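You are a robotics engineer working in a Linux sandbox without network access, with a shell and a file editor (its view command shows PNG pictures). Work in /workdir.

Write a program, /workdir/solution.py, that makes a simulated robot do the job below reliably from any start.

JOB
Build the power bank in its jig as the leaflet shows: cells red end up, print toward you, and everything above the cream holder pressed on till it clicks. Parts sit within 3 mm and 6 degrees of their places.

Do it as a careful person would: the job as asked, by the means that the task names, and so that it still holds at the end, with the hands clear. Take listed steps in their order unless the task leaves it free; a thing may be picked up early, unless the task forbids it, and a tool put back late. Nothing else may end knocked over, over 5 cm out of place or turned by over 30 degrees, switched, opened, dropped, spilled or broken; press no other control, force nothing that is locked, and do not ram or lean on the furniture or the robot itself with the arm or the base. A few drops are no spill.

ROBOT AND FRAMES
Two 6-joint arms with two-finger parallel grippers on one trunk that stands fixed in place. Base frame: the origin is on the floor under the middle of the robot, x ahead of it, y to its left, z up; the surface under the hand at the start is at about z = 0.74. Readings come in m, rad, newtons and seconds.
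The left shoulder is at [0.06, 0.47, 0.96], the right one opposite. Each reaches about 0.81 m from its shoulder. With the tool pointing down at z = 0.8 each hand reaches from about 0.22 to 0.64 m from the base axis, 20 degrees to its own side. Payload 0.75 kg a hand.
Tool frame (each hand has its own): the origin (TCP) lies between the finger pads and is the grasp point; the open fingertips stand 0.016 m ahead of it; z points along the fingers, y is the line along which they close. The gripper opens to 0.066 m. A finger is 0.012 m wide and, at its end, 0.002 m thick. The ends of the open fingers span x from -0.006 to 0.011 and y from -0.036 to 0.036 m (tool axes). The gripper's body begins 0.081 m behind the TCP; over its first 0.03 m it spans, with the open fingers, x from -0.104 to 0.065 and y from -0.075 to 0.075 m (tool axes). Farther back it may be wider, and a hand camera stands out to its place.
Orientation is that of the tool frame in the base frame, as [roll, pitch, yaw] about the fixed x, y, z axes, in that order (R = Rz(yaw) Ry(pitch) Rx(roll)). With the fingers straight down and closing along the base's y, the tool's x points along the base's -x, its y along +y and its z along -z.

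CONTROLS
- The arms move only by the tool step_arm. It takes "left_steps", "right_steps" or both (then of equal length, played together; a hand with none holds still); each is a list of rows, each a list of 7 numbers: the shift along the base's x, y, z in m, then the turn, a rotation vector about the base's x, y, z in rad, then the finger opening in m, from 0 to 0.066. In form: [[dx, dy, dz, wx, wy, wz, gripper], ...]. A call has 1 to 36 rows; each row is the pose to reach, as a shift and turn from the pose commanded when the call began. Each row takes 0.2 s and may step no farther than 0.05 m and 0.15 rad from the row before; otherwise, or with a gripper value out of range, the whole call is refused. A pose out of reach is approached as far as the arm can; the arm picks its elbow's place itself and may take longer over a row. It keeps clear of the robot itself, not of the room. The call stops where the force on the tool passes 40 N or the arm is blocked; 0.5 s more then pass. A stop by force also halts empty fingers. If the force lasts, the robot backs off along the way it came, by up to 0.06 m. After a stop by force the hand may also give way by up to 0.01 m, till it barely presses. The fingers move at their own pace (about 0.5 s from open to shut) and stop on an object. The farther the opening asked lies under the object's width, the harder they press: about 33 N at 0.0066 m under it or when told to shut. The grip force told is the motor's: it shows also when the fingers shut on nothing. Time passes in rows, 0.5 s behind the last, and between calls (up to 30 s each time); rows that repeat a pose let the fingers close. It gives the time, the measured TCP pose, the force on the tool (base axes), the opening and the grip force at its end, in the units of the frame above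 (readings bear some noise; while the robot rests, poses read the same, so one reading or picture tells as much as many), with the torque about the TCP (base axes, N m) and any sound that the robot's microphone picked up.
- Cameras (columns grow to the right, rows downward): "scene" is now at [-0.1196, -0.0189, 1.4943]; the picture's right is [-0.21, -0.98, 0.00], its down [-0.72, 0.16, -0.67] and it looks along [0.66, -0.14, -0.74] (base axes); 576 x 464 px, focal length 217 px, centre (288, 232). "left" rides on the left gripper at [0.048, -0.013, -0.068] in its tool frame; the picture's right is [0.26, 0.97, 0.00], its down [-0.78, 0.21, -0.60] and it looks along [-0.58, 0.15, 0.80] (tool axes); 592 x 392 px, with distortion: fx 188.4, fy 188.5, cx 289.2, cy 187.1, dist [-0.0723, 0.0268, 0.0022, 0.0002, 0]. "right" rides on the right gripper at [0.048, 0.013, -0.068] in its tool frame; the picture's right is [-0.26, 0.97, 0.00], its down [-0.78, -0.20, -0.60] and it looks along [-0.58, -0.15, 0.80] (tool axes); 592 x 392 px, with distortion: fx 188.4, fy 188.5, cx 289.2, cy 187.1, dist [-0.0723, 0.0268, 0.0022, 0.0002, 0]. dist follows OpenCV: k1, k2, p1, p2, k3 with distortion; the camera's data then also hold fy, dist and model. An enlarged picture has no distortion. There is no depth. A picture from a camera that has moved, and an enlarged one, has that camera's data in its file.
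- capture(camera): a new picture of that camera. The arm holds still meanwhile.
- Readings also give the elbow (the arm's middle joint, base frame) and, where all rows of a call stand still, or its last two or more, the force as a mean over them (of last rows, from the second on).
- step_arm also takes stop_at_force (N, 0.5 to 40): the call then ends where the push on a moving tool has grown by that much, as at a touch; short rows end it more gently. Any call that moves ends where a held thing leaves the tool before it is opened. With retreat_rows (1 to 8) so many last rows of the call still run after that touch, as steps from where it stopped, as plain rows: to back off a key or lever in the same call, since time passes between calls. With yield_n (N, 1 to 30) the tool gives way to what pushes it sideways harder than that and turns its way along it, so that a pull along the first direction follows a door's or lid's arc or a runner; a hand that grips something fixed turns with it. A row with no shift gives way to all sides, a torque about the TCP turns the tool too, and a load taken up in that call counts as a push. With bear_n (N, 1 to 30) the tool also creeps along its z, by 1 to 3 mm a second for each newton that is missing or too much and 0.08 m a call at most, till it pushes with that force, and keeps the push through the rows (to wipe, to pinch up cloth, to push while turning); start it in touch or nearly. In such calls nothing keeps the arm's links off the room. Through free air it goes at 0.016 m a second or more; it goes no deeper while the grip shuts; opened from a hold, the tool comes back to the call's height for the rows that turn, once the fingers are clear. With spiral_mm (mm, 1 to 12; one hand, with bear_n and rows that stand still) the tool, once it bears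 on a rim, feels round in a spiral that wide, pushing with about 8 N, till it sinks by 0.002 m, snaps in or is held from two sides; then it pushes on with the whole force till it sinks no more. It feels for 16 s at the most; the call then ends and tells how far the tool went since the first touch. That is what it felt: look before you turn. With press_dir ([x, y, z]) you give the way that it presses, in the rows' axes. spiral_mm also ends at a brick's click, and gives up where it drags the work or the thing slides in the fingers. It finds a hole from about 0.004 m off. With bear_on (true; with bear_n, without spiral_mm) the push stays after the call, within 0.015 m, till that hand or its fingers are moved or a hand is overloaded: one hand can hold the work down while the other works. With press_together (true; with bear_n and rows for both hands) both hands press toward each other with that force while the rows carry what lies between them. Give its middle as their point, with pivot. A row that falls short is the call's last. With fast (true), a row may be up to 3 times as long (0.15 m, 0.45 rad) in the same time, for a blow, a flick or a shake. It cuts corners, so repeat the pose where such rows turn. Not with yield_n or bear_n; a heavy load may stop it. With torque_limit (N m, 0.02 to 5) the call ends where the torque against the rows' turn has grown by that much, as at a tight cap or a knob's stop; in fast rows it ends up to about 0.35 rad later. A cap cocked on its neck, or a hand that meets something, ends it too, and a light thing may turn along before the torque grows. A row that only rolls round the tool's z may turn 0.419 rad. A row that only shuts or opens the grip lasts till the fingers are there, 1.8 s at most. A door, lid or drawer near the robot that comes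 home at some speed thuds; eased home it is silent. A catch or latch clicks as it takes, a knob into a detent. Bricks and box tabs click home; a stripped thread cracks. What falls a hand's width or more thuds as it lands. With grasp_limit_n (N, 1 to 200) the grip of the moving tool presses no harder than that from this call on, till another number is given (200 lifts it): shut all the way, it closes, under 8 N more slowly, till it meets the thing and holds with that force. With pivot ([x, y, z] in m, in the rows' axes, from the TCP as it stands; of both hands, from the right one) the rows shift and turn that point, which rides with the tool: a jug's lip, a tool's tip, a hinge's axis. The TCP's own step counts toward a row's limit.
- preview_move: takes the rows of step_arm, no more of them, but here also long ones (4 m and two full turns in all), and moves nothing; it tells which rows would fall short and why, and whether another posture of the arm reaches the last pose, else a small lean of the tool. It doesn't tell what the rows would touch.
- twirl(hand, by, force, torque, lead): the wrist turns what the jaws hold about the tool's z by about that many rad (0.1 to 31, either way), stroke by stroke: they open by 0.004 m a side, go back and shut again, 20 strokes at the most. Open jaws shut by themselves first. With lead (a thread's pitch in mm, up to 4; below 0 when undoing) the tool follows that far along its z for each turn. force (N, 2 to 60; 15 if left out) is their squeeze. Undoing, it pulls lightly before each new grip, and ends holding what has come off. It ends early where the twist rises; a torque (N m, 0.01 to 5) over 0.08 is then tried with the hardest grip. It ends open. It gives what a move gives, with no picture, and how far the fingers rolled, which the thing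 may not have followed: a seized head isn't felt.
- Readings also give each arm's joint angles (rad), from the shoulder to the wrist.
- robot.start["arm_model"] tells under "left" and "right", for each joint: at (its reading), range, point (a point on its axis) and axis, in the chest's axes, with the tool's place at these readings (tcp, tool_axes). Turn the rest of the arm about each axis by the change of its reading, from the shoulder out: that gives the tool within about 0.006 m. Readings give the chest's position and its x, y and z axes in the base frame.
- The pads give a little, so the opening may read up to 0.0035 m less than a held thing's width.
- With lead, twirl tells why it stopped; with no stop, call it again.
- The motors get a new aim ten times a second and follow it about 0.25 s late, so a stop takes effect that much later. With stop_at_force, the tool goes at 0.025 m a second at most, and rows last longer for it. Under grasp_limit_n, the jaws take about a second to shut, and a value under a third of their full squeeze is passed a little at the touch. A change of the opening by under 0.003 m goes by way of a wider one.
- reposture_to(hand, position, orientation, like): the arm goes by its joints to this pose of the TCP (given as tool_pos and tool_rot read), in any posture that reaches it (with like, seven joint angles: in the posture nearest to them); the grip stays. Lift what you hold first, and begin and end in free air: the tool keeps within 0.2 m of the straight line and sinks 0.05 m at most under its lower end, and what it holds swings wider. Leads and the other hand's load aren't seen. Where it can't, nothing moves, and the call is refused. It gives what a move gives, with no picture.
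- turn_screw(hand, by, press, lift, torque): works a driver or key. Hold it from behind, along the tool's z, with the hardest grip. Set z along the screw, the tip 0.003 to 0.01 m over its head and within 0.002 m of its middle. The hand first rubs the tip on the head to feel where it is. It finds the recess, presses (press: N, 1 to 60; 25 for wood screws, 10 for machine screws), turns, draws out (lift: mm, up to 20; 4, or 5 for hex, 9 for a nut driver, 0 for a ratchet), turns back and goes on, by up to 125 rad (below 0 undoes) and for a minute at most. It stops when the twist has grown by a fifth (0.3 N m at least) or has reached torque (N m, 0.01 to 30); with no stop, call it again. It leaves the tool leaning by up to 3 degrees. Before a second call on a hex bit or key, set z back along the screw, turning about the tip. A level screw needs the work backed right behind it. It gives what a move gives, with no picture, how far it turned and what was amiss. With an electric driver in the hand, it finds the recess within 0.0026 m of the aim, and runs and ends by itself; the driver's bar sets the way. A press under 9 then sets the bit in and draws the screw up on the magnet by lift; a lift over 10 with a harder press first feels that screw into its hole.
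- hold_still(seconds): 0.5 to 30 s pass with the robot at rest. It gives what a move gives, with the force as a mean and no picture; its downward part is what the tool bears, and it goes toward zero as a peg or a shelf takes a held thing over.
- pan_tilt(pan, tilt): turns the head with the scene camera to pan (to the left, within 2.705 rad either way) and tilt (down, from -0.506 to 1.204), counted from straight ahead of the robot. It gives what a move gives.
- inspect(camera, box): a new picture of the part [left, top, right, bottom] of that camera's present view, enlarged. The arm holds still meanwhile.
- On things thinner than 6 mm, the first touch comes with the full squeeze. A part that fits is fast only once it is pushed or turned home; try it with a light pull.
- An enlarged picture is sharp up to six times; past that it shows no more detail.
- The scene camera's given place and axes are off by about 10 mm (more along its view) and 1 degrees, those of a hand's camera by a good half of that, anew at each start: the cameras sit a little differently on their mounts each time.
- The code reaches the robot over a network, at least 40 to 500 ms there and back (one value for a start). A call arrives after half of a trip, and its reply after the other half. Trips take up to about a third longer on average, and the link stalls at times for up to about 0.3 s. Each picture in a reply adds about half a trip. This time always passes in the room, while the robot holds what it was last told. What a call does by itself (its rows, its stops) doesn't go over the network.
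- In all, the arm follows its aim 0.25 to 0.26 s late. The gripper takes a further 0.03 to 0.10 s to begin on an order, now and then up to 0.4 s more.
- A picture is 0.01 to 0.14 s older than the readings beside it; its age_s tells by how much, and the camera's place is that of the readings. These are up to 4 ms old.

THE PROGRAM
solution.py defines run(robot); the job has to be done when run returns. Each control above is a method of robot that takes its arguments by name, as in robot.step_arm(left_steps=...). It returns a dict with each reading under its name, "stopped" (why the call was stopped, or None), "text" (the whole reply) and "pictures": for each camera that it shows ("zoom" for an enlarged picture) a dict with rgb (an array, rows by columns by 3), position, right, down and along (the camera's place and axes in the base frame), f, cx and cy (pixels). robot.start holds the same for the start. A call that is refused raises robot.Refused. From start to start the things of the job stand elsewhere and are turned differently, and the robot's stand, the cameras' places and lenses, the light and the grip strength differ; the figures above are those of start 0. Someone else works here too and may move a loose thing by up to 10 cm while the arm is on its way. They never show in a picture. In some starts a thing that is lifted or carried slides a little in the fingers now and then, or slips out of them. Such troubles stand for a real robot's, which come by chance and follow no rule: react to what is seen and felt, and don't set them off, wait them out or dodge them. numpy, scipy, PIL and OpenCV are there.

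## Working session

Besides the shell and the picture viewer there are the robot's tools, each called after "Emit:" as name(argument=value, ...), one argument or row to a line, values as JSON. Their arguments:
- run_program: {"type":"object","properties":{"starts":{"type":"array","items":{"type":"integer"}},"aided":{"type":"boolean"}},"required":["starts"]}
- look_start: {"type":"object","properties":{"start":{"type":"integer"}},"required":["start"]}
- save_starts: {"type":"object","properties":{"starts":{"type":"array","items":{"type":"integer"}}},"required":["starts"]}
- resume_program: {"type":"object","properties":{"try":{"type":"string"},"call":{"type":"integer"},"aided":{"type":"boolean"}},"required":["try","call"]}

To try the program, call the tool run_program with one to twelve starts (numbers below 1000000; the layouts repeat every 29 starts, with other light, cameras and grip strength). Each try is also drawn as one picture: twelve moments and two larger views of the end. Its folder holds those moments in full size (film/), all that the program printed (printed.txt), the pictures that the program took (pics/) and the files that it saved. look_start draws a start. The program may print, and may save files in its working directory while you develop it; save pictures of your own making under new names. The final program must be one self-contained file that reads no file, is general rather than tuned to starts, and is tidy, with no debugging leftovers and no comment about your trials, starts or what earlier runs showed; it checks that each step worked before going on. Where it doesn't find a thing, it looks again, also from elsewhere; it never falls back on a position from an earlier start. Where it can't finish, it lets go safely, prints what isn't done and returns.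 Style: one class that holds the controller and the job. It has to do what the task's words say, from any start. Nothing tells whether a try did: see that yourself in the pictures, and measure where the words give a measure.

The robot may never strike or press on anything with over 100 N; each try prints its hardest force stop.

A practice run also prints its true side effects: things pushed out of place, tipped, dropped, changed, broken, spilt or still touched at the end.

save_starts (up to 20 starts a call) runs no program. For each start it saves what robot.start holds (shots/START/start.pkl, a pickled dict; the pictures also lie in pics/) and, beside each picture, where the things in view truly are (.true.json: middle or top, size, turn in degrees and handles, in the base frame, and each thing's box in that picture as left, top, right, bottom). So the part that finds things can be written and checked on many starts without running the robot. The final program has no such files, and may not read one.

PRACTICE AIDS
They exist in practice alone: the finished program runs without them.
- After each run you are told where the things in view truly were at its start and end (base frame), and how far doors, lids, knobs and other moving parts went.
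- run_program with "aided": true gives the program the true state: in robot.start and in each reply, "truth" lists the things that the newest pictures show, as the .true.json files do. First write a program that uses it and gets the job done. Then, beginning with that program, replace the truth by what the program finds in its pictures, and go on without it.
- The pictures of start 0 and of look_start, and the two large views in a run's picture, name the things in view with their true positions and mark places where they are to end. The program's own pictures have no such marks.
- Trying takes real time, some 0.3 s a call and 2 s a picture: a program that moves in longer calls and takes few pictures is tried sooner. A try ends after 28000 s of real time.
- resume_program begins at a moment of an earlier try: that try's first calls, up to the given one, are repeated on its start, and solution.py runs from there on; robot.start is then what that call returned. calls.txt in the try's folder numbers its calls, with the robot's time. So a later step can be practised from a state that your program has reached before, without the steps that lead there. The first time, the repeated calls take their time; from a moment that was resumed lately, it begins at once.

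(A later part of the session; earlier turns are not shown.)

```bash
cd /workdir/src; cat c_zcolour.py; cat a_pose.py | sed -n 1,90p
```

```text
# ---------------------------------------------------------------- colours

def likeness(rgb):
    """How likely each paint is to look like these white-balanced colours."""
    logs = np.log(rgb + 8)[..., None, :]
    tint, light = logs[..., ::2] - logs[..., 1:2], logs.mean(-1)
    pale, full, width, dark, bright = PAINTS[:, :2], PAINTS[:, 2:4], *PAINTS[:, 4:].T
    length = np.linalg.norm(full - pale, axis=1)
    along = np.clip(((tint - pale) * (full - pale)).sum(-1) / length ** 2, 0, 1)
    off = np.square(tint - pale - along[..., None] * (full - pale)).sum(-1) / width ** 2 + np.square((light - np.clip(light, dark, bright)) / 0.1)
    return (1 + off / 8) ** -5 / (2.5 * width * (length + 2.5 * width) * (bright - dark + 0.25))


def expect(pic, body, m, anything=False):
    """Marks the colours that a known shape gives to the picture."""
    extra = {each.colour for each in body.patches} - {None}
    for piece, corners in zip(body.solids, carry(m, body.corners)):
        depth = (corners - pic.pose[:3, 3]) @ pic.pose[:3, 2] - 0.01
        front, behind = corners[depth > 0], corners[depth <= 0]
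        if len(front):
            share = depth[depth > 0, None] / (depth[depth > 0, None] - depth[depth <= 0])
            cuts = front[:, None] + share[..., None] * (behind - front[:, None])
            pixels = project(pic, np.vstack([front, cuts.reshape(-1, 3)]))[0]
            names = COLOURS if anything else {piece.colour} | extra
            names = set(names).union(*[MAY_LOOK.get(name, ()) for name in names])
            hull = cv2.convexHull(pixels.astype(np.int32))
            mask = cv2.polylines(cv2.fillConvexPoly(np.zeros_like(pic.expected), hull, 1), [hull], True, 1, 5)
            pic.expected |= mask * np.uint16(sum(1 << COLOURS.index(name) for name in names))


def evidence(pic, pixels, like=None):
    """For each paint, from 1 where a pixel shows it unexpectedly to below 0 where it shows the bare mat or table."""
    like = likeness(lookup(pic.smooth, pixels) * pic.gain) if like is None else like
    col, row = np.moveaxis(np.clip(pixels.round().astype(int), 0, pic.size - 1), -1, 0)
    known = (pic.expected[row, col][..., None] >> np.arange(len(COLOURS), dtype=np.uint16)) & 1
    share = like * np.where(known, WONT, RARITY)
    share /= share.sum(-1, keepdims=True) + 0.15
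    return (np.minimum((share * (1 - known)) @ KINSHIP, 1) - 0.6 * share[..., :2].sum(-1, keepdims=True)) * in_view(pic, pixels, 0)[..., None]


def showing(part, m, pic, blocked=True):
    """The pixels and colours of the part's surface in a picture, and the share of its usual size that each stands for."""
    skin, eye = part.skin, carry(inverse(m), pic.pose[:3, 3])
    facing = (unit(eye - skin.points) * skin.normals).sum(1)
    index = np.flatnonzero(facing > 0.1)
    index = index[~hidden(skin.points[index] + 0.2 * MM * skin.normals[index], eye, part.shape.inner)]
    if blocked:
        index = index[~hidden(carry(m, skin.points[index]), pic.pose[:3, 3], pic.blockers)]
    return project(pic, carry(m, skin.points[index]))[0], skin.colours[index], facing[index] * 4 / len(skin.points)


def agreement(part, m, pic):
    """How well the picture's colours bear out the part at this pose (about 1 at best), and how much of it is in view."""
    pixels, colours, shares = showing(part, m, pic)
    if not len(shares):
        return 0.0, 0.0
    return float(evidence(pic, pixels)[np.arange(len(shares)), colours] @ shares), float(in_view(pic, pixels) @ shares)


def halo(part, m, pic):
    """The share of the picture just outside the part's outline that shows some bright thing not accounted for."""
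    pixels, depth = project(pic, carry(m, part.points))
    hull = cv2.convexHull(pixels.astype(np.float32))[:, 0]
    ends = np.vstack([hull, hull[:1]])
    lengths = np.r_[0, np.cumsum(np.linalg.norm(np.diff(ends, axis=0), axis=1))]
    rim = np.transpose([np.interp(np.arange(60) / 60 * lengths[-1], lengths, column) for column in ends.T])
    outward = unit((np.roll(rim, -1, 0) - np.roll(rim, 1, 0))[:, ::-1] * [1, -1])
    return float(np.maximum(evidence(pic, rim + outward * (2 + 1.5 * MM * pic.f / depth.mean()))[:, BRIGHT].max(1), 0).mean())


def ground(points):
    """The height of the mat or the table under each point."""
    mat = MAT.corners[0, :, :2]
    return TABLE * ((points[..., :2] < mat.min(0)) | (points[..., :2] > mat.max(0))).any(-1)


def laid(part, attitudes, pic, pixels):
    """The part lying in these attitudes with its middle at these pixels."""
    points = carry(attitudes, part.points) - carry(attitudes, part.middle)[:, None]
    middles = ray_to_level(pic, pixels, TABLE / 2 - points[..., 2].min(1))
    for _ in range(2):
        middles = ray_to_level(pic, pixels, (ground(middles[:, None] + points) - points[..., 2]).max(1))
    return shifted(attitudes, middles - carry(attitudes, part.middle))


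def apart(part, a, b):
    """The least angle between two poses of a part, given that it looks alike after its turns."""
    return np.arccos(np.clip((((a @ part.turns)[..., :3, :3] * b[..., None, :3, :3]).sum((-1, -2)).max(-1) - 1) / 2, -1, 1))


def blob(grid, colour, size, tried):
    """The strongest patch of a colour and size in a picture's grid, away from the places already tried."""
    pic = grid.pic
    sharp = pic.f / np.median(project(pic, grid.spots[::20, ::20])[1])
    shown = np.maximum(evidence(pic, grid.pixels, grid.like)[..., COLOURS.index(colour)], 0) * grid.near
    blur = cv2.GaussianBlur(shown, (0, 0), 0.1 * size * sharp, borderType=cv2.BORDER_CONSTANT)
    for spot in tried:
        blur[np.linalg.norm(grid.spots - spot, axis=2) < 0.5 * size + 0.01] = 0
    at = np.unravel_index(blur.argmax(), blur.shape)
    return blur[at], pic, grid.pixels[at], grid.spots[at]


def guesses(part, pic, pixel, most):
    """Poses of the part, all unlike, that fit the colours about a pixel best."""
    poses = laid(part, part.attitudes, pic, pixel)
    step = part.size.max() / 24 * pic.f / project(pic, poses[0, :3, 3])[1]
    fine = np.moveaxis(np.mgrid[-62:62, -62:62][::-1], 0, -1) / 2 + 0.25
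    maps = evidence(pic, pixel + step * fine).reshape(62, 2, 62, 2, -1).mean((1, 3))
    shifts = np.mgrid[-10:11, -10:11].reshape(2, -1).T
    scores, best = np.zeros(len(poses)), np.zeros((len(poses), 2))
    for i, m in enumerate(poses):
        pixels, colours, shares = showing(part, m, pic, False)
        col, row = np.clip(((pixels - pixel) / step + 31).astype(int), 10, 51).T
        table = shares @ maps.take(((row * 62 + col) * len(COLOURS) + colours)[:, None] + shifts @ [1, 62] * len(COLOURS))
        scores[i], best[i] = table.max(), shifts[table.argmax()]
    poses, kept = laid(part, part.attitudes, pic, pixel + step * best), []
    for i in np.argsort(-scores):
        if len(kept) < most and scores[i] > max(0.5 * scores.max(), 0.1) and (apart(part, poses[i], poses[kept]) > 20 * DEG).all():
            kept.append(i)
    return poses[kept]


def judge(part, m, pics, cover):
    """Fits a rough pose to some pictures in turn, and scores it by their edges and colours."""
    scores, weights = [0], [0.02]
    cover = about(cover, m, carry(m, part.middle))
    for pic in pics:
        found = locate(part.shape, m, pic, cover, 500)
        colour, seen = agreement(part, found.seems, pic)
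        if seen > 0.15 and found.seen:
            weights.append(min(seen, 0.6) * (1 if pic.name == "scene" else 2))
            scores.append(found.match + colour / max(seen, 0.6) ** 0.5 - halo(part, found.seems, pic))
            if found.match > 0.4:
                m, cover = found.pose, found.cover + spread(0.3 * MM, 0.01)
    score = np.average(scores, weights=weights) - 0.3 * (part.name == "board" and m[2, 2] < 0)
    return Record(part=part, pose=m, cover=cover, score=score, seen=sum(weights), mishaps=0, seated=False, faced=False)


def identify(part, pics, pixel):
    """The part's best pose at a pixel of the first picture."""
    cover = spread([0.04 * part.size.max() + MM] * 2 + [3 * MM], [0.08, 0.08, 0.1])
    options = [judge(part, m, pics, cover) for m in guesses(part, pics[0], pixel, 6 if pics[0].name == "scene" else 12)]
    best = max(options, key=lambda option: option.score, default=Record(part=part, score=-np.inf))
    if options and len(part.turns) == 1:
        options.append(judge(part, best.pose @ HALF_TURN, pics, spread(MM, 0.03)))
    return max(options, key=lambda option: option.score, default=best)


def face_colours(pic, m, points, normal):
    """The colours at points of a face of something at pose m, if the picture shows them well."""
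    points, eye = carry(m, points), pic.pose[:3, 3]
    pixels = project(pic, points)[0]
    seen = in_view(pic, pixels) & (unit(eye - points) @ m[:3, :3] @ normal > 0.3) & ~hidden(points, eye, pic.blockers)
    return lookup(pic.smooth, pixels[seen]) + 8 if seen.mean() > 0.6 else None


def faces_right(part, m, pic):
    """Whether the shell's print, the display's stripe or the button's socket is where pose m has it; None if the picture doesn't tell."""
    if part is DISPLAY:
        both = [face_colours(pic, each, STRIPE, Z) for each in (m, m @ HALF_TURN)]
        blues = [np.median(np.log(colours[:, 2] / colours[:, 0])) for colours in both if colours is not None]
        print("   blues", np.round(blues, 2))  #D
        return blues[0] > blues[1] if len(blues) == 2 and np.ptp(blues) > 0.25 else None
    for each in (m, m @ part.twin):
        colours = face_colours(pic, each, *((PRINT, -Y) if part is SHELL else (BUTTON_END, Z)))
        if colours is not None:
            light = np.log(colours.mean(1))
            contrast = np.percentile(np.abs(light[3:] - light[:-3]), 85)
            print("   contrast %.3f" % contrast, pic.n)  #D
            return (contrast > 0.1) == ((each is m) == (part is SHELL))
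    return None
"""Builds the power bank in its jig."""
from contextlib import suppress
from types import SimpleNamespace as Record

import cv2
import numpy as np
from scipy.optimize import least_squares
from scipy.spatial import ConvexHull
from scipy.spatial.transform import Rotation

MM = 1e-3
DEG = np.pi / 180
EYE = np.eye(4)
X, Y, Z = np.eye(3)


# ---------------------------------------------------------------- poses
# Poses are 4 x 4 matrices; most helpers also take stacks of them.

def unit(v):
    v = np.asarray(v, float)
    return v / np.maximum(np.linalg.norm(v, axis=-1, keepdims=True), 1e-12)


def turn(rotvec):
    rotvec = np.asarray(rotvec, float)
    return Rotation.from_rotvec(rotvec.reshape(-1, 3)).as_matrix().reshape(rotvec.shape + (3,))


def pose(rot=np.eye(3), at=(0, 0, 0)):
    rot, at = np.asarray(rot), np.asarray(at, float)
    m = np.zeros(np.broadcast_shapes(rot.shape[:-2], at.shape[:-1]) + (4, 4))
    m[..., :3, :3], m[..., :3, 3], m[..., 3, 3] = rot, at, 1
    return m


def inverse(m):
    back = np.swapaxes(m[..., :3, :3], -1, -2)
    return pose(back, -(back @ m[..., :3, 3:])[..., 0])


def carry(m, points):
    """Points given in the frame of pose m, in the frame that m is given in."""
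    at = m[..., None, :3, 3] if np.ndim(points) > 1 else m[..., :3, 3]
    return np.asarray(points) @ np.swapaxes(m[..., :3, :3], -1, -2) + at


def shifted(m, by):
    return pose(m[..., :3, :3], m[..., :3, 3] + by)


def nudged(m, step):
    """Pose m after a shift step[:3] and a turn step[3:] about its own origin."""
    return pose(turn(step[..., 3:]) @ m[..., :3, :3], m[..., :3, 3] + step[..., :3])


def offset(a, b):
    """The step with which nudged() takes pose a to pose b."""
    rot = b[..., :3, :3] @ np.swapaxes(a[..., :3, :3], -1, -2)
    rotvec = Rotation.from_matrix(rot.reshape(-1, 3, 3)).as_rotvec().reshape(rot.shape[:-1])
    return np.concatenate([b[..., :3, 3] - a[..., :3, 3], rotvec], axis=-1)


def box_corners(middle, half):
    return np.asarray(middle) + np.asarray(half) * (2 * np.mgrid[:2, :2, :2].reshape(3, -1).T - 1)


def spread(shift, angle):
    """The covariance of a pose from the standard deviations of its place and its turn."""
    return np.diag(np.square(np.r_[np.broadcast_to(shift, 3), np.broadcast_to(angle, 3)]))


def about(cover, m, centre):
    """A covariance of shifts and turns about a centre, as one about the origin of pose m."""
    lever = np.eye(6)
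    lever[:3, 3:] = np.cross(np.eye(3), m[:3, 3] - centre).T
    return lever @ cover @ lever.T


def turned(cover, rot):
    """A covariance given in the axes rot, in the axes that rot is given in."""
    both = np.kron(np.eye(2), rot)
    return both @ cover @ both.T
```

```bash
cd /workdir/src; sed -n 95,206p c_vision.py; cat ../dev/x10.py ../dev/go.sh; cat build.py
```

```text
def nearest_edges(offsets, weights, expected, width):
    score = weights ** 2 / (1 + ((offsets - expected[:, None]) / width) ** 2)
    rows, best = np.arange(len(score)), score.argmax(1)
    return offsets[rows, best], weights[rows, best]


def illusion(body, m, pic):
    """The covariance by which a shape may seem to be off: the camera's pose and the shape's size are not exact."""
    sight = np.r_[(carry(m, body.middle) - pic.pose[:3, 3]) * 0.12 * MM / np.median(body.size), 0, 0, 0]
    return about(pic.cover, m, np.zeros(3)) + np.outer(sight, sight)


def fit(body, start, pic, cover, slack=3 * MM, anchor=None):
    """Refines a shape's pose until its edges lie on those of the picture.

    cover is the covariance of the anchor pose (the start, if none is given); slack is how far off
    the start may be. The result holds the pose as it seems, and what follows for the true pose."""
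    anchor = start if anchor is None else anchor
    m, prior = start, np.linalg.inv(cover + illusion(body, anchor, pic))
    for reach in (slack, slack / 2, min(slack / 4, 0.6 * MM)):
        seen = outline(body, m, pic)
        if len(seen.index) < 6:
            return Record(pose=anchor, seems=anchor, match=0.0, cover=cover, seen=0)
        pixels = max(reach * pic.f / np.median(seen.depth), 1.6)
        candidates = edge_candidates(pic, seen, int(min(1.5 * pixels + 2, 45)))
        for narrow in (1.0, 0.7, 0.5, 0.4):
            points = carry(m, seen.local)
            now, depth = project(pic, points)
            moved = ((now - seen.pixels) * seen.normals).sum(1)
            width = max(narrow * pixels, 0.8)
            found, sure = nearest_edges(*candidates, moved, width)
            miss = found - moved
            slant = ((now - pic.centre) / pic.f * seen.normals).sum(1)
            pull = np.c_[seen.normals, -slant] @ pic.pose[:3, :3].T * (pic.f / depth)[:, None]
            rows = np.c_[pull, np.cross(points - m[:3, 3], pull)]
            noise = 0.5 ** 2 + (0.12 * MM * pic.f / depth) ** 2
            weight = sure * np.where(seen.rim, 1, 0.5) / (1 + (miss / width) ** 2) ** 2 / noise / max(1, len(miss) / 60)
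            information = prior + rows.T @ (rows * weight[:, None])
            m = nudged(m, np.linalg.solve(information, prior @ offset(m, anchor) + rows.T @ (weight * miss)))
    share = cover @ prior
    return Record(pose=nudged(anchor, share @ offset(anchor, m)), seems=m, seen=len(miss),
                  match=float(np.mean(np.minimum(2 * sure, 1) * np.exp(-0.125 * miss ** 2 / noise))),
                  cover=cover - share @ cover + share @ np.linalg.inv(information) @ share.T)


def edge_maps(pic, shrink):
    """Edge sureness in eight directions, at 1 / shrink of the picture's size."""
    if not pic.maps:
        angles = np.arange(8, dtype=np.float32) * np.float32(np.pi / 8)
        pic.maps[1] = [edge_strength(pic, pic.tensor, np.cos(a), np.sin(a))[1] for a in angles]
    if shrink not in pic.maps:
        kernel = np.ones((shrink | 1, shrink | 1), np.uint8)
        maps = np.array([cv2.blur(cv2.dilate(m, kernel), kernel.shape)[::shrink, ::shrink] for m in pic.maps[1]])
        pic.maps[shrink] = np.pad(maps, ((0, 0), (1, 1), (1, 1)), constant_values=0.2)
    return pic.maps[shrink]


def search(body, start, pic, cover, tries=1500):
    """Poses, best first, whose edges match the picture; cover is the covariance of the start's error."""
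    seen = outline(body, start, pic)
    if len(seen.index) < 6:
        return [start]
    every = slice(None, None, max(1, len(seen.index) // 110))
    points, normals = seen.points[every], seen.normals[every]
    way = np.round(np.arctan2(normals[:, 1], normals[:, 0]) * 8 / np.pi).astype(int) % 8
    values, vectors = np.linalg.eigh(cover)
    root = vectors * np.sqrt(np.maximum(values, 0))
    random = np.random.default_rng(0)
    arms = ((points - start[:3, 3]) @ pic.pose[:3, :3]).astype(np.float32)
    origin = (start[:3, 3] - pic.pose[:3, 3]) @ pic.pose[:3, :3]

    def pixels_after(draws):
        steps = (draws @ root.T).reshape(-1, 2, 3) @ pic.pose[:3, :3]
        local = turn(steps[:, 1]).astype(np.float32) @ arms.T + (origin + steps[:, 0]).astype(np.float32)[..., None]
        return local[:, :2] / np.maximum(local[:, 2:], 1e-3) * np.float32(pic.f) + pic.centre.astype(np.float32)[:, None]

    blur = np.sqrt(np.median(np.square(pixels_after(np.eye(6)) - seen.pixels[every].T).sum((0, 1))))
    best, scale = np.zeros((1, 6)), 1.2
    for _ in range(4):
        shrink = int(min((2, 3, 5, 8), key=lambda s: abs(s - blur * scale / 4)))
        draws = np.vstack([best, best[random.integers(len(best), size=tries)] + scale * random.normal(size=(tries, 6))])
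        maps = edge_maps(pic, shrink)
        col, row = np.moveaxis((pixels_after(draws) / shrink + 1.5).astype(np.int32), 1, 0)
        score = maps[way, np.clip(row, 0, maps.shape[1] - 1), np.clip(col, 0, maps.shape[2] - 1)].mean(1)
        best = draws[np.argsort(0.003 * np.square(draws).sum(1) - score)[:25]]
        if blur * scale < 4:
            break
        scale, tries = 0.4 * scale, max(tries // 2, 400)
    spots, kept = pixels_after(best), []
    for i in range(len(best)):
        if all(np.abs(spots[i] - spots[k]).mean() > 2.5 for k in kept):
            kept.append(i)
    return [nudged(start, root @ best[i]) for i in kept[:3]]


def locate(body, start, pic, cover, tries=1500):
    """Searches about the start for the shape in the picture and fits it there."""
    slack = 5 * min(np.linalg.norm(carry(start, body.middle) - pic.pose[:3, 3]), 0.3) / pic.f
    guesses = search(body, start, pic, cover + illusion(body, start, pic), tries)
    return max((fit(body, m, pic, cover, slack, start) for m in guesses), key=lambda found: found.match)


def track(body, start, pic, cover, *doubts):
    """Like locate, but while the shape is not plainly there, it looks farther afield by these shifts and turns."""
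    best = locate(body, start, pic, cover)
    for doubt in doubts:
        if best.match < 0.62:
            found = locate(body, start, pic, cover + about(spread(*doubt), start, carry(start, body.middle)), 8000)
            if found.match > max(best.match + 0.1, 0.55) and found.seen > 0.6 * best.seen:
                best = found
    return best
START = int(os.getcwd().split('start')[-1]) if 'start' in os.getcwd() else -1
def exp(job):
    job.press_tilt = (55 if START in HIGH else 0) * DEG
    job.prepare()
    report, failed = [], 0
    for part, seat in job.steps():
        n = job.robot.n
        print('==', part.name, (seat[:3, 3] * 1e3).round(), 'call', n, 'real %.0f' % (time.time() - job.robot.t0), 'owed', job.owed)
        ok = job.step(part, seat)
        report.append('%s%s:%d' % (part.name[:2], '' if ok else '-FAILED', job.robot.n - n))
        failed += not ok
        if failed or job.robot.n > LIMIT: break
    tell(' '.join(report), 'owed', job.owed)
    for arm in job.arms: job.park(arm)
    job.look(None, box_corners((0, 0, .05), (.08, .05, .06)))
    if failed or not EXTRA: return
    job.mend()
    out = []
    for which, tilt in [(-4, 55), (-4, 0), (-2, 0), (-2, 55)][::1 if START % 2 else -1]:
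        if job.owed: break
        thing = job.built[which]
        print('== EXTRA', thing.part.name, tilt, 'call', job.robot.n)
        job.press_tilt, thing.part.firm = tilt * DEG, 1
        job.press(job.nearer, thing, thing.part.presses[0], 1.7)
        thing.part.firm, o = 0, job.owed
        job.mend()
        out.append((thing.part.name, tilt, o, job.owed))
    tell(out)
    for arm in job.arms: job.park(arm)
    job.look(None, box_corners((0, 0, .05), (.08, .05, .06)))
def run(robot): develop(robot, exp)
#!/bin/bash
# go.sh exp.py 'python lines'
cd /workdir/src; echo "$2" > /tmp/params.py; python3 build.py ../dev/rec.py ../dev/hand0.py ../dev/$1 /tmp/params.py; cd ..; python3 -c "import solution"; date
import sys,glob
def source(extra=()):
    out=''
    for f in sorted(glob.glob('/workdir/src/[a-z]_*.py'))+list(extra):
        t=open(f).read().rstrip('\n')+'\n'
        out+=('' if not out else '\n' if t.startswith('    ') else '\n\n')+t
    return out
if __name__=='__main__':
    open('/workdir/solution.py','w').write(source(sys.argv[1:]))
```

```bash
cd /workdir; for k in 0 1 4 6 11 12 13 14 15 16 17 18; do echo "--- $k"; grep -h "^== \|Snag\|STOPPED" runs/036_start$k/log.txt | cut -c1-110 | awk '{printf "%s | ", $0} END {print ""}' | sed 's/== cell[^|]*True[^|]*| //g' | cut -c1-1500; done
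```

```text
--- 0
== cell [-39.  22.   4.] call 46 real 91 owed 0 | == cell [-13.  22.   4.] call 97 real 264 owed 0 | Snag: the cell slipped out of the fingers. |   STOPPED 119 stopped in row 1 (left hand): the held thing left the tool; the commanded pose is now the measur | Snag: the right arm was stopped. |   STOPPED 143 stopped in row 7 (left hand): the held thing left the tool; the commanded pose is now the measur | Snag: the cell slipped out of the fingers. | == cell [13. 22.  4.] call 215 real 460 owed 0 | == cell [-39. -22.   4.] call 267 real 538 owed 0 | == cell [39. 22.  4.] call 298 real 588 owed 0 | == cell [-13. -22.   4.] call 346 real 650 owed 0 | == cell [ 13. -22.   4.] call 416 real 761 owed 0 | == cell [ 39. -22.   4.] call 478 real 844 owed 0 | Snag: the fingers missed the cell. | Snag: there is no way to take the cell. | Snag: there is no way to take the cell. | Snag: there is no way to take the cell. | Snag: there is no way to take the cell. | Snag: the fingers missed the cell. | 
--- 1
== cell [-39.  22.   4.] call 46 real 100 owed 0 | == cell [-13.  22.   4.] call 101 real 289 owed 0 | == cell [13. 22.  4.] call 130 real 345 owed 0 | == cell [-39. -22.   4.] call 177 real 423 owed 0 | == cell [39. 22.  4.] call 205 real 479 owed 0 | == cell [-13. -22.   4.] call 259 real 561 owed 0 | == cell [ 13. -22.   4.] call 322 real 645 owed 0 | == cell [ 39. -22.   4.] call 388 real 744 owed 0 | == holder [ 0.  0. 56.] call 438 real 815 owed 0 | == rail [  0. -22.  57.] call 488 real 890 owed 0 | == rail [ 0. 22. 57.] call 528 real 1000 owed 0 | Snag: the way leads out of reach. | == board [ 0.  0. 66.] call 642 real 1183 owed 0 | == display [24.  0. 75.] call 718 real 1310 owed 0 | == shell [0. 0. 4.] call 771 real 1395 owed 0 | == lid [ 0.  0. 87.] call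 844 real 1499 owed 0 | == button [42.  0. 85.] call 900 real 1570 owed 0 | == plug [ 3.  0. 84.] call 1085 real 1810 owed 1 | == plug [-37.   0.  84.] call 1217 real 2040 owed 1 | == plug [-17.   0.  84.] call 1294 real 2194 owed 0 | Snag: the fingers missed the plug. | == EXTRA button 55 call 1421 | == EXTRA button 0 call 1446 | == EXTRA plug 0 call 1471 | == EXTRA plug 55 call 1488 | 
--- 4
== cell [-39.  22.   4.] call 46 real 94 owed 0 | == cell [-13.  22.   4.] call 107 real 276 owed 0 | == cell [13. 22.  4.] call 168 real 370 owed 0 | == cell [-39. -22.   4.] call 222 real 454 owed 0 | == cell [39. 22.  4.] call 253 real 509 owed 0 | == cell [-13. -22.   4.] call 309 real 584 owed 0 | == cell [ 13. -22.   4.] call 373 real 688 owed 0 | == cell [ 39. -22.   4.] call 449 real 793 owed 0 | == holder [ 0.  0. 56.] call 513 real 925 owed 0 | == rail [  0. -22.  57.] call 560 real 1001 owed 0 | == rail [ 0. 22. 57.] call 607 real 1097 owed 0 | == board [ 0.  0. 66.] call 699 real 1237 owed 0 | == display [24.  0. 75.] call 789 real 1359 owed 0 | == shell [0. 0. 4.] call 833 real 1420 owed 0 |   STOPPED 883 stopped in row 6 (right hand): the force on the tool passed its limit at 40 N (the readings are  | Snag: the right arm was stopped. | == lid [ 0.  0. 87.] call 1082 real 1829 owed 1 | == button [42.  0. 85.] call 1143 real 1914 owed 0 | == plug [ 3.  0. 84.] call 1191 real 1996 owed 0 | == plug [-37.   0.  84.] call 1252 real 2160 owed 0 | Snag: the plug is not in its seat. | == plug [-17.   0.  84.] call 1419 real 2466 owed 0 | == EXTRA plug 55 call 1481 | == EXTRA plug 0 call 1501 | == EXTRA button 0 call 1516 | == EXTRA button 55 call 1548 | 
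--- 6
== cell [-39.  22.   4.] call 46 real 88 owed 0 | == cell [-13.  22.   4.] call 97 real 263 owed 0 | == cell [13. 22.  4.] call 150 real 363 owed 0 | == cell [-39. -22.   4.] call 199 real 443 owed 0 | == cell [39. 22.  4.] call 230 real 496 owed 0 | == cell [-13. -22.   4.] call 283 real 571 owed 0 | == cell [ 13. -22.   4.] call 345 real 650 owed 0 | == cell [ 39. -22.   4.] call 419 real 758 owed 0 | == holder [ 0.  0. 56.] call 466 real 825 owed 0 | == rail [  0. -22.  57.] call 525 real 906 owed 0 | == rail [ 0. 22. 57.] call 596 real 1052 owed 0 | == board [ 0.  0. 66.] call 685 real 1201 owed 0 | == display [24.  0. 75.] call 759 real 1320 owed 0 | == shell [0. 0. 4.] call 794 real 1367 owed 0 | == lid [ 0.  0. 87.] call 964 real 1602 owed 0 | == button [42.  0. 85.] call 1019 real 1674 owed 0 | == plug [ 3.  0. 84.] call 1094 real 1773 owed 0 | == plug [-37.   0.  84.] call 1132 real 1839 owed 0 | == plug [-17.   0.  84.] call 1171 real 1911 owed 0 | == EXTRA plug 55 call 1396 | == EXTRA plug 0 call 1416 | == EXTRA button 0 call 1436 | == EXTRA button 55 call 1466 | 
--- 11
== cell [-39.  22.   4.] call 46 real 91 owed 0 | == cell [-13.  22.   4.] call 97 real 276 owed 0 | Snag: the left arm fell short. | == cell [13. 22.  4.] call 160 real 383 owed 0 | Snag: the left arm fell short. | == cell [-39. -22.   4.] call 220 real 477 owed 0 | == cell [39. 22.  4.] call 251 real 522 owed 0 | Snag: the left arm fell short. | == cell [-13. -22.   4.] call 317 real 608 owed 0 | Snag: the fingers missed the cell. | Snag: the cell is not where it was. | == cell [ 13. -22.   4.] call 408 real 743 owed 0 |   STOPPED 441 stopped in row 7 (right hand): the held thing left the tool; the commanded pose is now the measu | Snag: the cell slipped out of the fingers. | == cell [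 39. -22.   4.] call 475 real 836 owed 0 | == holder [ 0.  0. 56.] call 516 real 898 owed 0 | == rail [  0. -22.  57.] call 561 real 995 owed 0 | == rail [ 0. 22. 57.] call 615 real 1089 owed 0 | Snag: the fingers missed the rail. | Snag: there is no way to take the rail. | Snag: there is no way to take the rail. | Snag: there is no way to take the rail. | Snag: there is no way to take the rail. | Snag: there is no way to take the rail. | 
--- 12
== cell [-39.  22.   4.] call 46 real 78 owed 0 | == cell [-13.  22.   4.] call 93 real 226 owed 0 | == cell [13. 22.  4.] call 140 real 302 owed 0 | == cell [-39. -22.   4.] call 199 real 396 owed 0 | == cell [39. 22.  4.] call 230 real 443 owed 0 | == cell [-13. -22.   4.] call 295 real 540 owed 0 | == cell [ 13. -22.   4.] call 340 real 605 owed 0 | == cell [ 39. -22.   4.] call 387 real 672 owed 0 | == holder [ 0.  0. 56.] call 431 real 732 owed 0 | == rail [  0. -22.  57.] call 477 real 809 owed 0 | == rail [ 0. 22. 57.] call 546 real 908 owed 0 | == board [ 0.  0. 66.] call 606 real 1034 owed 0 | == display [24.  0. 75.] call 655 real 1104 owed 0 |   STOPPED 702 stopped in row 3 (right hand): the held thing left the tool; the commanded pose is now the measu | Snag: the display slipped out of the fingers. | == shell [0. 0. 4.] call 789 real 1325 owed 0 | == lid [ 0.  0. 87.] call 839 real 1390 owed 0 | == button [42.  0. 85.] call 902 real 1461 owed 0 | Snag: the button does not go home. | Snag: the button is not in its seat. | Snag: the button is not in its seat. | Snag: the button is not in its seat. | Snag: the button is not in its seat. | Snag: the button is not in its seat. | 
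--- 13
== cell [-39.  22.   4.] call 46 real 89 owed 0 | == cell [-13.  22.   4.] call 114 real 289 owed 0 | == cell [13. 22.  4.] call 141 real 346 owed 0 | == cell [-39. -22.   4.] call 190 real 425 owed 0 | == cell [39. 22.  4.] call 226 real 482 owed 0 | == cell [-13. -22.   4.] call 271 real 551 owed 0 | == cell [ 13. -22.   4.] call 341 real 653 owed 0 | == cell [ 39. -22.   4.] call 392 real 722 owed 0 | == holder [ 0.  0. 56.] call 440 real 786 owed 0 | == rail [  0. -22.  57.] call 487 real 893 owed 0 | == rail [ 0. 22. 57.] call 547 real 989 owed 0 | == board [ 0.  0. 66.] call 610 real 1095 owed 0 | == display [24.  0. 75.] call 696 real 1230 owed 0 | == shell [0. 0. 4.] call 738 real 1282 owed 0 | == lid [ 0.  0. 87.] call 791 real 1356 owed 0 | == button [42.  0. 85.] call 837 real 1420 owed 0 | == plug [ 3.  0. 84.] call 920 real 1534 owed 0 | Snag: the plug is not in its seat. | == plug [-37.   0.  84.] call 1159 real 1833 owed 2 | == plug [-17.   0.  84.] call 1360 real 2185 owed 2 | 
--- 14
== cell [-39.  22.   4.] call 46 real 93 owed 0 | == cell [-13.  22.   4.] call 109 real 266 owed 0 | == cell [13. 22.  4.] call 162 real 347 owed 0 | == cell [-39. -22.   4.] call 222 real 437 owed 0 | == cell [39. 22.  4.] call 253 real 487 owed 0 | == cell [-13. -22.   4.] call 309 real 555 owed 0 | == cell [ 13. -22.   4.] call 356 real 625 owed 0 | == cell [ 39. -22.   4.] call 408 real 701 owed 0 | == holder [ 0.  0. 56.] call 453 real 763 owed 0 | == rail [  0. -22.  57.] call 507 real 835 owed 0 |   STOPPED 549 stopped in row 5 (right hand): the held thing left the tool; the commanded pose is now the measu | Snag: the right arm was stopped. | == rail [ 0. 22. 57.] call 575 real 986 owed 0 | == board [ 0.  0. 66.] call 644 real 1094 owed 0 | == display [24.  0.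 75.] call 720 real 1217 owed 0 | == shell [0. 0. 4.] call 830 real 1343 owed 0 | == lid [ 0.  0. 87.] call 879 real 1419 owed 0 | Snag: the lid does not enter its seat. | Snag: there is no place to set down the lid. | Snag: there is no place to set down the lid. | Snag: there is no place to set down the lid. | == button [42.  0. 85.] call 1068 real 1672 owed 0 |   STOPPED 1094 stopped in row 3 (right hand): the held thing left the tool; the commanded pose is now the meas | Snag: the button slipped out of the fingers. | Snag: the fingers missed the button. | Snag: the button is not in its seat. | == plug [ 3.  0. 84.] call 1291 real 2003 owed 0 | == plug [-37.   0.  84.] call 1330 real 2087 owed 0 | == plug [-17.
--- 15
== cell [-39.  22.   4.] call 46 real 89 owed 0 | == cell [-13.  22.   4.] call 96 real 263 owed 0 | == cell [13. 22.  4.] call 146 real 348 owed 0 | == cell [-39. -22.   4.] call 199 real 433 owed 0 | == cell [39. 22.  4.] call 236 real 493 owed 0 | == cell [-13. -22.   4.] call 289 real 575 owed 0 | == cell [ 13. -22.   4.] call 352 real 663 owed 0 | == cell [ 39. -22.   4.] call 413 real 750 owed 0 | Snag: the cell is not in its seat. | == holder [ 0.  0. 56.] call 567 real 1116 owed 0 | == rail [  0. -22.  57.] call 623 real 1205 owed 0 | == rail [ 0. 22. 57.] call 653 real 1271 owed 0 | == board [ 0.  0. 66.] call 717 real 1371 owed 0 | == display [24.  0. 75.] call 815 real 1518 owed 0 | == shell [0. 0. 4.] call 880 real 1614 owed 0 | == lid [ 0.  0. 87.] call 988 real 1767 owed 0 | == button [42.  0. 85.] call 1052 real 1854 owed 0 | == plug [ 3.  0. 84.] call 1125 real 1972 owed 0 | == plug [-37.   0.  84.] call 1161 real 2037 owed 0 | == plug [-17.   0.  84.] call 1239 real 2182 owed 0 | == EXTRA button 55 call 1329 | == EXTRA button 0 call 1358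 | == EXTRA plug 0 call 1394 | == EXTRA plug 55 call 1409 | 
--- 16
== cell [-39.  22.   4.] call 46 real 80 owed 0 | == cell [-13.  22.   4.] call 97 real 240 owed 0 | == cell [13. 22.  4.] call 129 real 300 owed 0 | == cell [-39. -22.   4.] call 201 real 415 owed 0 | == cell [39. 22.  4.] call 232 real 468 owed 0 | == cell [-13. -22.   4.] call 284 real 552 owed 0 | == cell [ 13. -22.   4.] call 346 real 640 owed 0 | == cell [ 39. -22.   4.] call 394 real 703 owed 0 | == holder [ 0.  0. 56.] call 447 real 781 owed 0 | == rail [  0. -22.  57.] call 505 real 859 owed 0 | == rail [ 0. 22. 57.] call 551 real 929 owed 0 | == board [ 0.  0. 66.] call 610 real 1047 owed 0 | == display [24.  0. 75.] call 696 real 1186 owed 0 | == shell [0. 0. 4.] call 767 real 1285 owed 0 | == lid [ 0.  0. 87.] call 824 real 1372 owed 0 | == button [42.  0. 85.] call 918 real 1483 owed 0 | == plug [ 3.  0. 84.] call 983 real 1572 owed 0 | == plug [-37.   0.  84.] call 1016 real 1625 owed 0 | == plug [-17.   0.  84.] call 1062 real 1693 owed 0 | Snag: the plug is not in its seat. | Snag: there is no way to take the plug. | Snag: there is no way to take the plug. | Snag: there is no way to take the plug. | Snag: there is no way to take the plug. | Snag: there is no way to take the plug. | 
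--- 17
== cell [-39.  22.   4.] call 46 real 90 owed 0 | == cell [-13.  22.   4.] call 107 real 283 owed 0 | == cell [13. 22.  4.] call 160 real 373 owed 0 | == cell [-39. -22.   4.] call 211 real 453 owed 0 | == cell [39. 22.  4.] call 242 real 509 owed 0 | == cell [-13. -22.   4.] call 306 real 596 owed 0 | == cell [ 13. -22.   4.] call 367 real 702 owed 0 | == cell [ 39. -22.   4.] call 429 real 796 owed 0 | == holder [ 0.  0. 56.] call 478 real 909 owed 0 | == rail [  0. -22.  57.] call 532 real 995 owed 0 | == rail [ 0. 22. 57.] call 584 real 1099 owed 0 | Snag: there is no way to take the rail. | Snag: there is no way to take the rail. | Snag: there is no way to take the rail. | Snag: there is no way to take the rail. | Snag: there is no way to take the rail. | Snag: there is no way to take the rail. | 
--- 18
== cell [-39.  22.   4.] call 46 real 91 owed 0 | == cell [-13.  22.   4.] call 92 real 251 owed 0 | == cell [13. 22.  4.] call 142 real 348 owed 0 | == cell [-39. -22.   4.] call 191 real 437 owed 0 | == cell [39. 22.  4.] call 221 real 497 owed 0 | == cell [-13. -22.   4.] call 279 real 592 owed 0 | == cell [ 13. -22.   4.] call 327 real 668 owed 0 | == cell [ 39. -22.   4.] call 374 real 745 owed 0 | == holder [ 0.  0. 56.] call 416 real 823 owed 0 | == rail [  0. -22.  57.] call 464 real 898 owed 0 | == rail [ 0. 22. 57.] call 527 real 1047 owed 0 | == board [ 0.  0. 66.] call 589 real 1155 owed 0 | == display [24.  0. 75.] call 671 real 1311 owed 0 | == shell [0. 0. 4.] call 736 real 1403 owed 0 | == lid [ 0.  0. 87.] call 835 real 1577 owed 0 | == button [42.  0. 85.] call 885 real 1643 owed 0 | == plug [ 3.  0. 84.] call 960 real 1753 owed 0 | == plug [-37.   0.  84.] call 1017 real 1846 owed 0 | == plug [-17.   0.  84.] call 1057 real 1926 owed 0 | ==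 EXTRA plug 55 call 1135 | == EXTRA plug 0 call 1154 | == EXTRA button 0 call 1172 | == EXTRA button 55 call 1198 | 
```

```bash
cd /workdir; awk '/^== lid/,/^== button/' runs/036_start14/log.txt | cut -c1-190 | head -120
```

```text
== lid [ 0.  0. 87.] call 879 real 1419 owed 0
   examined lid 1.55 [  0.6   1.2  -1.8  15.9 -14.2 -17.1] tilt 6
  chart [0.9 9.4]
  pick 9.5 right [-0.  19.2 14. ] 0.011
   888 far 0.79/223 [ 0.5  0.6 -0.4] [-31. -21. -12.] sd [0.1 0.1 0.3] [8. 7. 2.]
   890 near 0.75/215 [-0.   0.1  0.1] [5. 2. 0.] sd [0.1 0.1 0.2] [5. 5. 2.]
   895 at  [-0.4  0.   0.2] [ 2.  4. -1.] 
   opening 8.9 for 11.0
   898 in hand 0.72/167 [ 0.1 -0.4  0.2] [ 25. -11. -11.] sd [0.1 0.1 0.2] [5. 5. 2.]
  move right rest 9.3
   901 down  [-0.9  1.3  3.4] [6. 6. 2.] 
  pick 6.2 right [ 0.    19.907 15.293] 0.055
   906 far 0.81/227 [2.1 0.2 0.6] [  5. -11. -14.] sd [0.1 0.1 0.3] [4. 6. 2.]
   908 near 0.83/210 [-0.1 -0.1 -0.1] [-1. -1.  2.] sd [0.1 0.1 0.2] [4. 5. 2.]
   910 at  [-0.2  1.1  0.7] [ 2. -1. -1.] 
   opening 54.6 for 55.0
   913 in hand 0.76/184 [-0.2 -0.2  0.2] [4. 0. 6.] sd [0.1 0.1 0.2] [5. 5. 2.]
  move right seat 5.7
   lowest 0.0 [ 9.6 10.  10.3 10.7 11.1 11.5 11.8 12.2 12.6]
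REFUSED reposture_to it found no way there; nothing moved
REFUSED reposture_to it found no way there; nothing moved
   919 stack right 0.00/0 [0. 0. 0.] [0. 0. 0.] sd [1.3 1.3 1.2] [5. 5. 5.]
   919   thing 0.65/186 [ 0.1 -0.  -0.2] [ 0. -8. -4.] sd [0.7 0.7 0.7] [7. 6. 5.]
   peck 921 [0. 0.] 0.7 [-2.   0.4 10.2] [ 1.2 -1.8  4.6] [-2. -8. -0.] [12.6, 12.6, -1.2]
   923 stack right 0.00/0 [0. 0. 0.] [0. 0. 0.] sd [1.3 1.3 1.2] [5. 5. 5.]
   923   thing 0.66/188 [ 0.2 -1.   0.7] [-47.  -5.  -3.] sd [0.7 0.7 0.7] [7. 6. 5.]
   peck 928 [0.  0.2] 1.4 [-2.6 -0.2  8. ] [ 1.8 -2.4  5.4] [-1. -7. -1.] [11.6, 13.2, -0.1]
   peck 931 [0.  0.2] 0.9 [-1.3  0.5 10.2] [1.4 0.9 4.2] [-5. -4.  4.] [11.2, 12.3, -1.5]
   935 stack right 0.00/0 [0. 0. 0.] [0. 0. 0.] sd [1.3 1.3 1.2] [5. 5. 5.]
   935   thing 0.66/181 [ 0.2 -0.8  0.6] [-42.  -1.  -3.] sd [0.7 0.7 0.7] [7. 6. 5.]
   936 stack left 0.85/33 [-0.4 -0.3 -0.7] [-0. -1.  1.] sd [0.8 0.4 0.8] [5. 5. 5.]
   936   thing 0.80/94 [ 0.4 -0.2  0.1] [-5. -2. -2.] sd [0.6 0.6 0.6] [5. 4. 4.]
   peck 938 [0.2 0. ] 0.8 [-1.4 -0.2  9.7] [1.4 2.1 4.5] [-4. -4.  4.] [11.8, 13.5, -1.0]
   peck 944 [ 0.2 -0.2] 0.6 [-1.8 -0.  10.5] [1.3 1.8 4. ] [-6. -7.  5.] [12.3, 11.6, -1.4]
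   peck 948 [ 0.2 -0.2] 1.0 [-2.3 -0.2  9.9] [1.5 1.3 3.2] [-6. -7.  4.] [11.0, 11.4, -1.0]
   950 stack right 0.00/0 [0. 0. 0.] [0. 0. 0.] sd [1.3 1.3 1.2] [5. 5. 5.]
   950   thing 0.72/183 [ 0.1 -0.3  0.6] [-21.   3.   0.] sd [0.7 0.7 0.7] [6. 6. 5.]
   951 stack left 0.78/29 [-0.5 -1.  -0.8] [-1. -0.  1.] sd [0.9 0.4 0.8] [5. 5. 5.]
   951   thing 0.78/93 [0.3 0.1 0.4] [-2. -3. -1.] sd [0.6 0.6 0.6] [5. 4. 4.]
   peck 956 [ 0.2 -0.2] 0.9 [-1.7  0.4 10.6] [1.6 0.3 3. ] [-1. -6.  2.] [11.4, 11.9, -2.6]
   peck 960 [ 0.2 -0.2] 0.6 [-1.5 -0.3 10.7] [ 0.7 -0.6  2.7] [ -3. -16.   4.] [10.2, 11.5, -1.1]
   peck 966 [ 0.2 -0.2] 1.3 [-1.5 -1.1 10.8] [ 0.3 -1.8  2.7] [ -8. -17.  -1.] [7.8, 11.0, -1.4]
   968 stack right 0.00/0 [0. 0. 0.] [0. 0. 0.] sd [1.3 1.3 1.2] [5. 5. 5.]
   968   thing 0.75/176 [ 0.2 -1.   1.8] [-67.   5.   1.] sd [0.7 0.7 0.7] [7. 6. 5.]
   969 stack left 0.73/32 [-0.4 -0.4 -0.9] [ 0. -1.  1.] sd [0.8 0.4 0.8] [5. 5. 5.]
   969   thing 0.79/86 [ 0.4 -0.1  0.6] [-8. -4. -2.] sd [0.6 0.6 0.6] [5. 4. 4.]
   peck 971 [ 0.2 -0.2] 0.9 [-1.  -0.5 11.2] [1.4 0.6 3.1] [-3. -6.  5.] [10.9, 10.9, -2.8]
   peck 975 [ 1.2 -0.5] 0.7 [-0.3 -0.4  9.6] [2.6 0.  3. ] [-5. -5.  4.] [9.9, 12.7, -2.7]
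   peck 980 [-0.8  1.8] 0.8 [-2.4  2.1 11.5] [-0.1  1.7  2.7] [-6. -6.  1.] [11.8, 12.1, -3.0]
Snag: the lid does not enter its seat.
Snag: there is no place to set down the lid.
Snag: there is no place to set down the lid.
Snag: there is no place to set down the lid.
REFUSED reposture_to it found no way there; nothing moved
REFUSED reposture_to it found no way there; nothing moved
   examined lid 1.04 [  1.    1.9   2.5   0.3 -15.7  -4.7] tilt 67
  chart [0.9 9.4]
  move right seat 1.2
   lowest 0.0 [ 8.3  8.3  8.7  9.1  9.4  9.8 10.2 10.6 10.9]
   999 stack right 0.00/0 [0. 0. 0.] [0. 0. 0.] sd [1.3 1.3 1.2] [5. 5. 5.]
   999   thing 0.69/189 [ 0.3 -0.9 -1.4] [23. -1.  8.] sd [0.7 0.7 0.7] [7. 6. 5.]
   peck 1001 [0. 0.] 0.9 [-2.2  0.6  9.3] [1.8 0.2 4.4] [-3. -7.  6.] [12.3, 12.4, -0.7]
   1003 stack right 0.00/0 [0. 0. 0.] [0. 0. 0.] sd [1.3 1.3 1.2] [5. 5. 5.]
   1003   thing 0.68/188 [ 0.  -1.9  0.4] [-45.   5.  -2.] sd [0.7 0.7 0.7] [7. 6. 5.]
   peck 1008 [ 0.  -0.2] 1.0 [-2.1  0.4  9.5] [ 2.4 -1.2  6. ] [  3. -14.   5.] [10.4, 12.5, -0.1]
   peck 1011 [0. 0.] 0.9 [-2.   0.   7.9] [ 2.3 -0.1  2.6] [-3. -6.  6.] [12.6, 13.6, -2.7]
   1015 stack right 1.00/15 [-0.  -2.6  0.4] [-0. -1. -5.] sd [1.3 0.5 1.2] [5. 5. 2.]
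   1015   thing 0.70/188 [ 0.2 -1.  -0. ] [-20.  -1.   0.] sd [0.7 0.7 0.7] [7. 6. 5.]
   1016 stack left 0.71/116 [-1.3 -0.6 -0.2] [ 2.  1. -1.] sd [0.6 0.3 0.4] [3. 4. 2.]
   1016   thing 0.72/88 [ 1.2 -1.2 -0.3] [-2.  3.  3.] sd [0.4 0.2 0.3] [4. 4. 3.]
   peck 1018 [-0.2 -0.8] 0.9 [-2.6 -1.   9. ] [1.8 1.3 5.3] [ 0. -6.  2.] [8.9, 10.5, -1.5]
   peck 1022 [-0.2 -1. ] 1.0 [-1.6 -0.6  9.7] [ 1.5 -1.7  5. ] [ -0. -19.   1.] [9.6, 12.2, -1.7]
   peck 1028 [-0.2  1.2] 0.7 [-2.3  1.6  9.4] [0.7 0.4 3.2] [-5. -8.  3.] [13.6, 13.7, -4.2]
   1030 stack right 0.00/0 [0. 0. 0.] [0. 0. 0.] sd [1.3 1.3 1.2] [5. 5. 5.]
   1030   thing 0.69/184 [-0.1 -0.6  0.4] [-28.  -2.  -5.] sd [0.7 0.7 0.7] [7. 6. 5.]
   1031 stack left 0.81/82 [-0.4  0.1  0.5] [-1. -0. -1.] sd [0.6 0.3 0.4] [3. 4. 2.]
   1031   thing 0.70/78 [ 0.9 -0.4 -0.4] [0. 2. 5.] sd [0.4 0.2 0.3] [5. 4. 4.]
   peck 1036 [0.2 1.5] 1.0 [-1.2  1.9 11.1] [1.4 0.6 3. ] [ -7. -11.  -2.] [7.0, 7.2, -3.7]
   peck 1042 [-0.2 -0.8] 1.3 [-2.6  0.   9.7] [-0.1 -1.   4.4] [ -2. -21.   3.] [8.3, 9.4, -1.4]
   peck 1048 [ 0.5 -0.5] 2.1 [-1.8 -1.8  8.3] [1.2 0.6 1.4] [-8. -4.  4.] [10.8, 13.2, -3.4]
   sunk [1.4 0.7 1.2] [ 1. -2.  2.] [5.2, 6.9, -2.4]
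   1052 stack right 0.69/103 [-0.7  0.2 -1.2] [3. 2. 1.] sd [0.4 0.1 0.8] [1. 5. 2.]
   1052   thing 0.75/221 [-0.3 -0.4  2.1] [-22.  14.   9.] sd [0.4 0.2 0.8] [6. 6. 3.]
   seated 0.75 [ -0.3  -0.4   2.7 -21.9  14.3   9.1]
   1057 stack right 0.60/63 [-1.3  1.4 -0.2] [-5.  2. -0.] sd [0.3 0.3 0.7] [2. 4. 5.]
   press lid [-4. -9. 98.] tilt 33 roll 0
   alight 1059 0.4 [-0.1  0.3  3.8] [-1.6  0.9  1.2]
    F 3.0 [ 0.1  0.3 -0.2] [-9.2, -6.4, 4.1]
    F 6.0 [ 0.2  0.2 -0.5] [9.3, 7.0, 8.6]
    F 9.0 [ 0.5 -0.5 -0.5] [-1.1, -1.6, 8.4]
    F 12.0 [ 0.9 -0.7 -0.5] [1.3, -0.2, 11.6]
    F 15.0 [ 1.2 -1.  -0.8] [-4.1, -3.5, 14.7]
  SOUND 1065 heard snap
    F 18.0 [ 1.3 -1.4 -1.1] [-2.2, -1.3, 15.8]
   1068 stack right 0.46/108 [-2.7  0.5  3.9] [ 1.  3. -1.] sd [0.9 0.4 0.7] [3. 5. 4.]
   1068   thing 0.66/267 [ 1.  -0.5 -1.6] [-10.  -8.   1.] sd [0.5 0.4 0.5] [6. 6. 5.]
   seated 0.66 [  1.   -0.5  -1.6 -10.3  -8.    1.3]
== button [42.  0. 85.] call 1068 real 1672 owed 0
```

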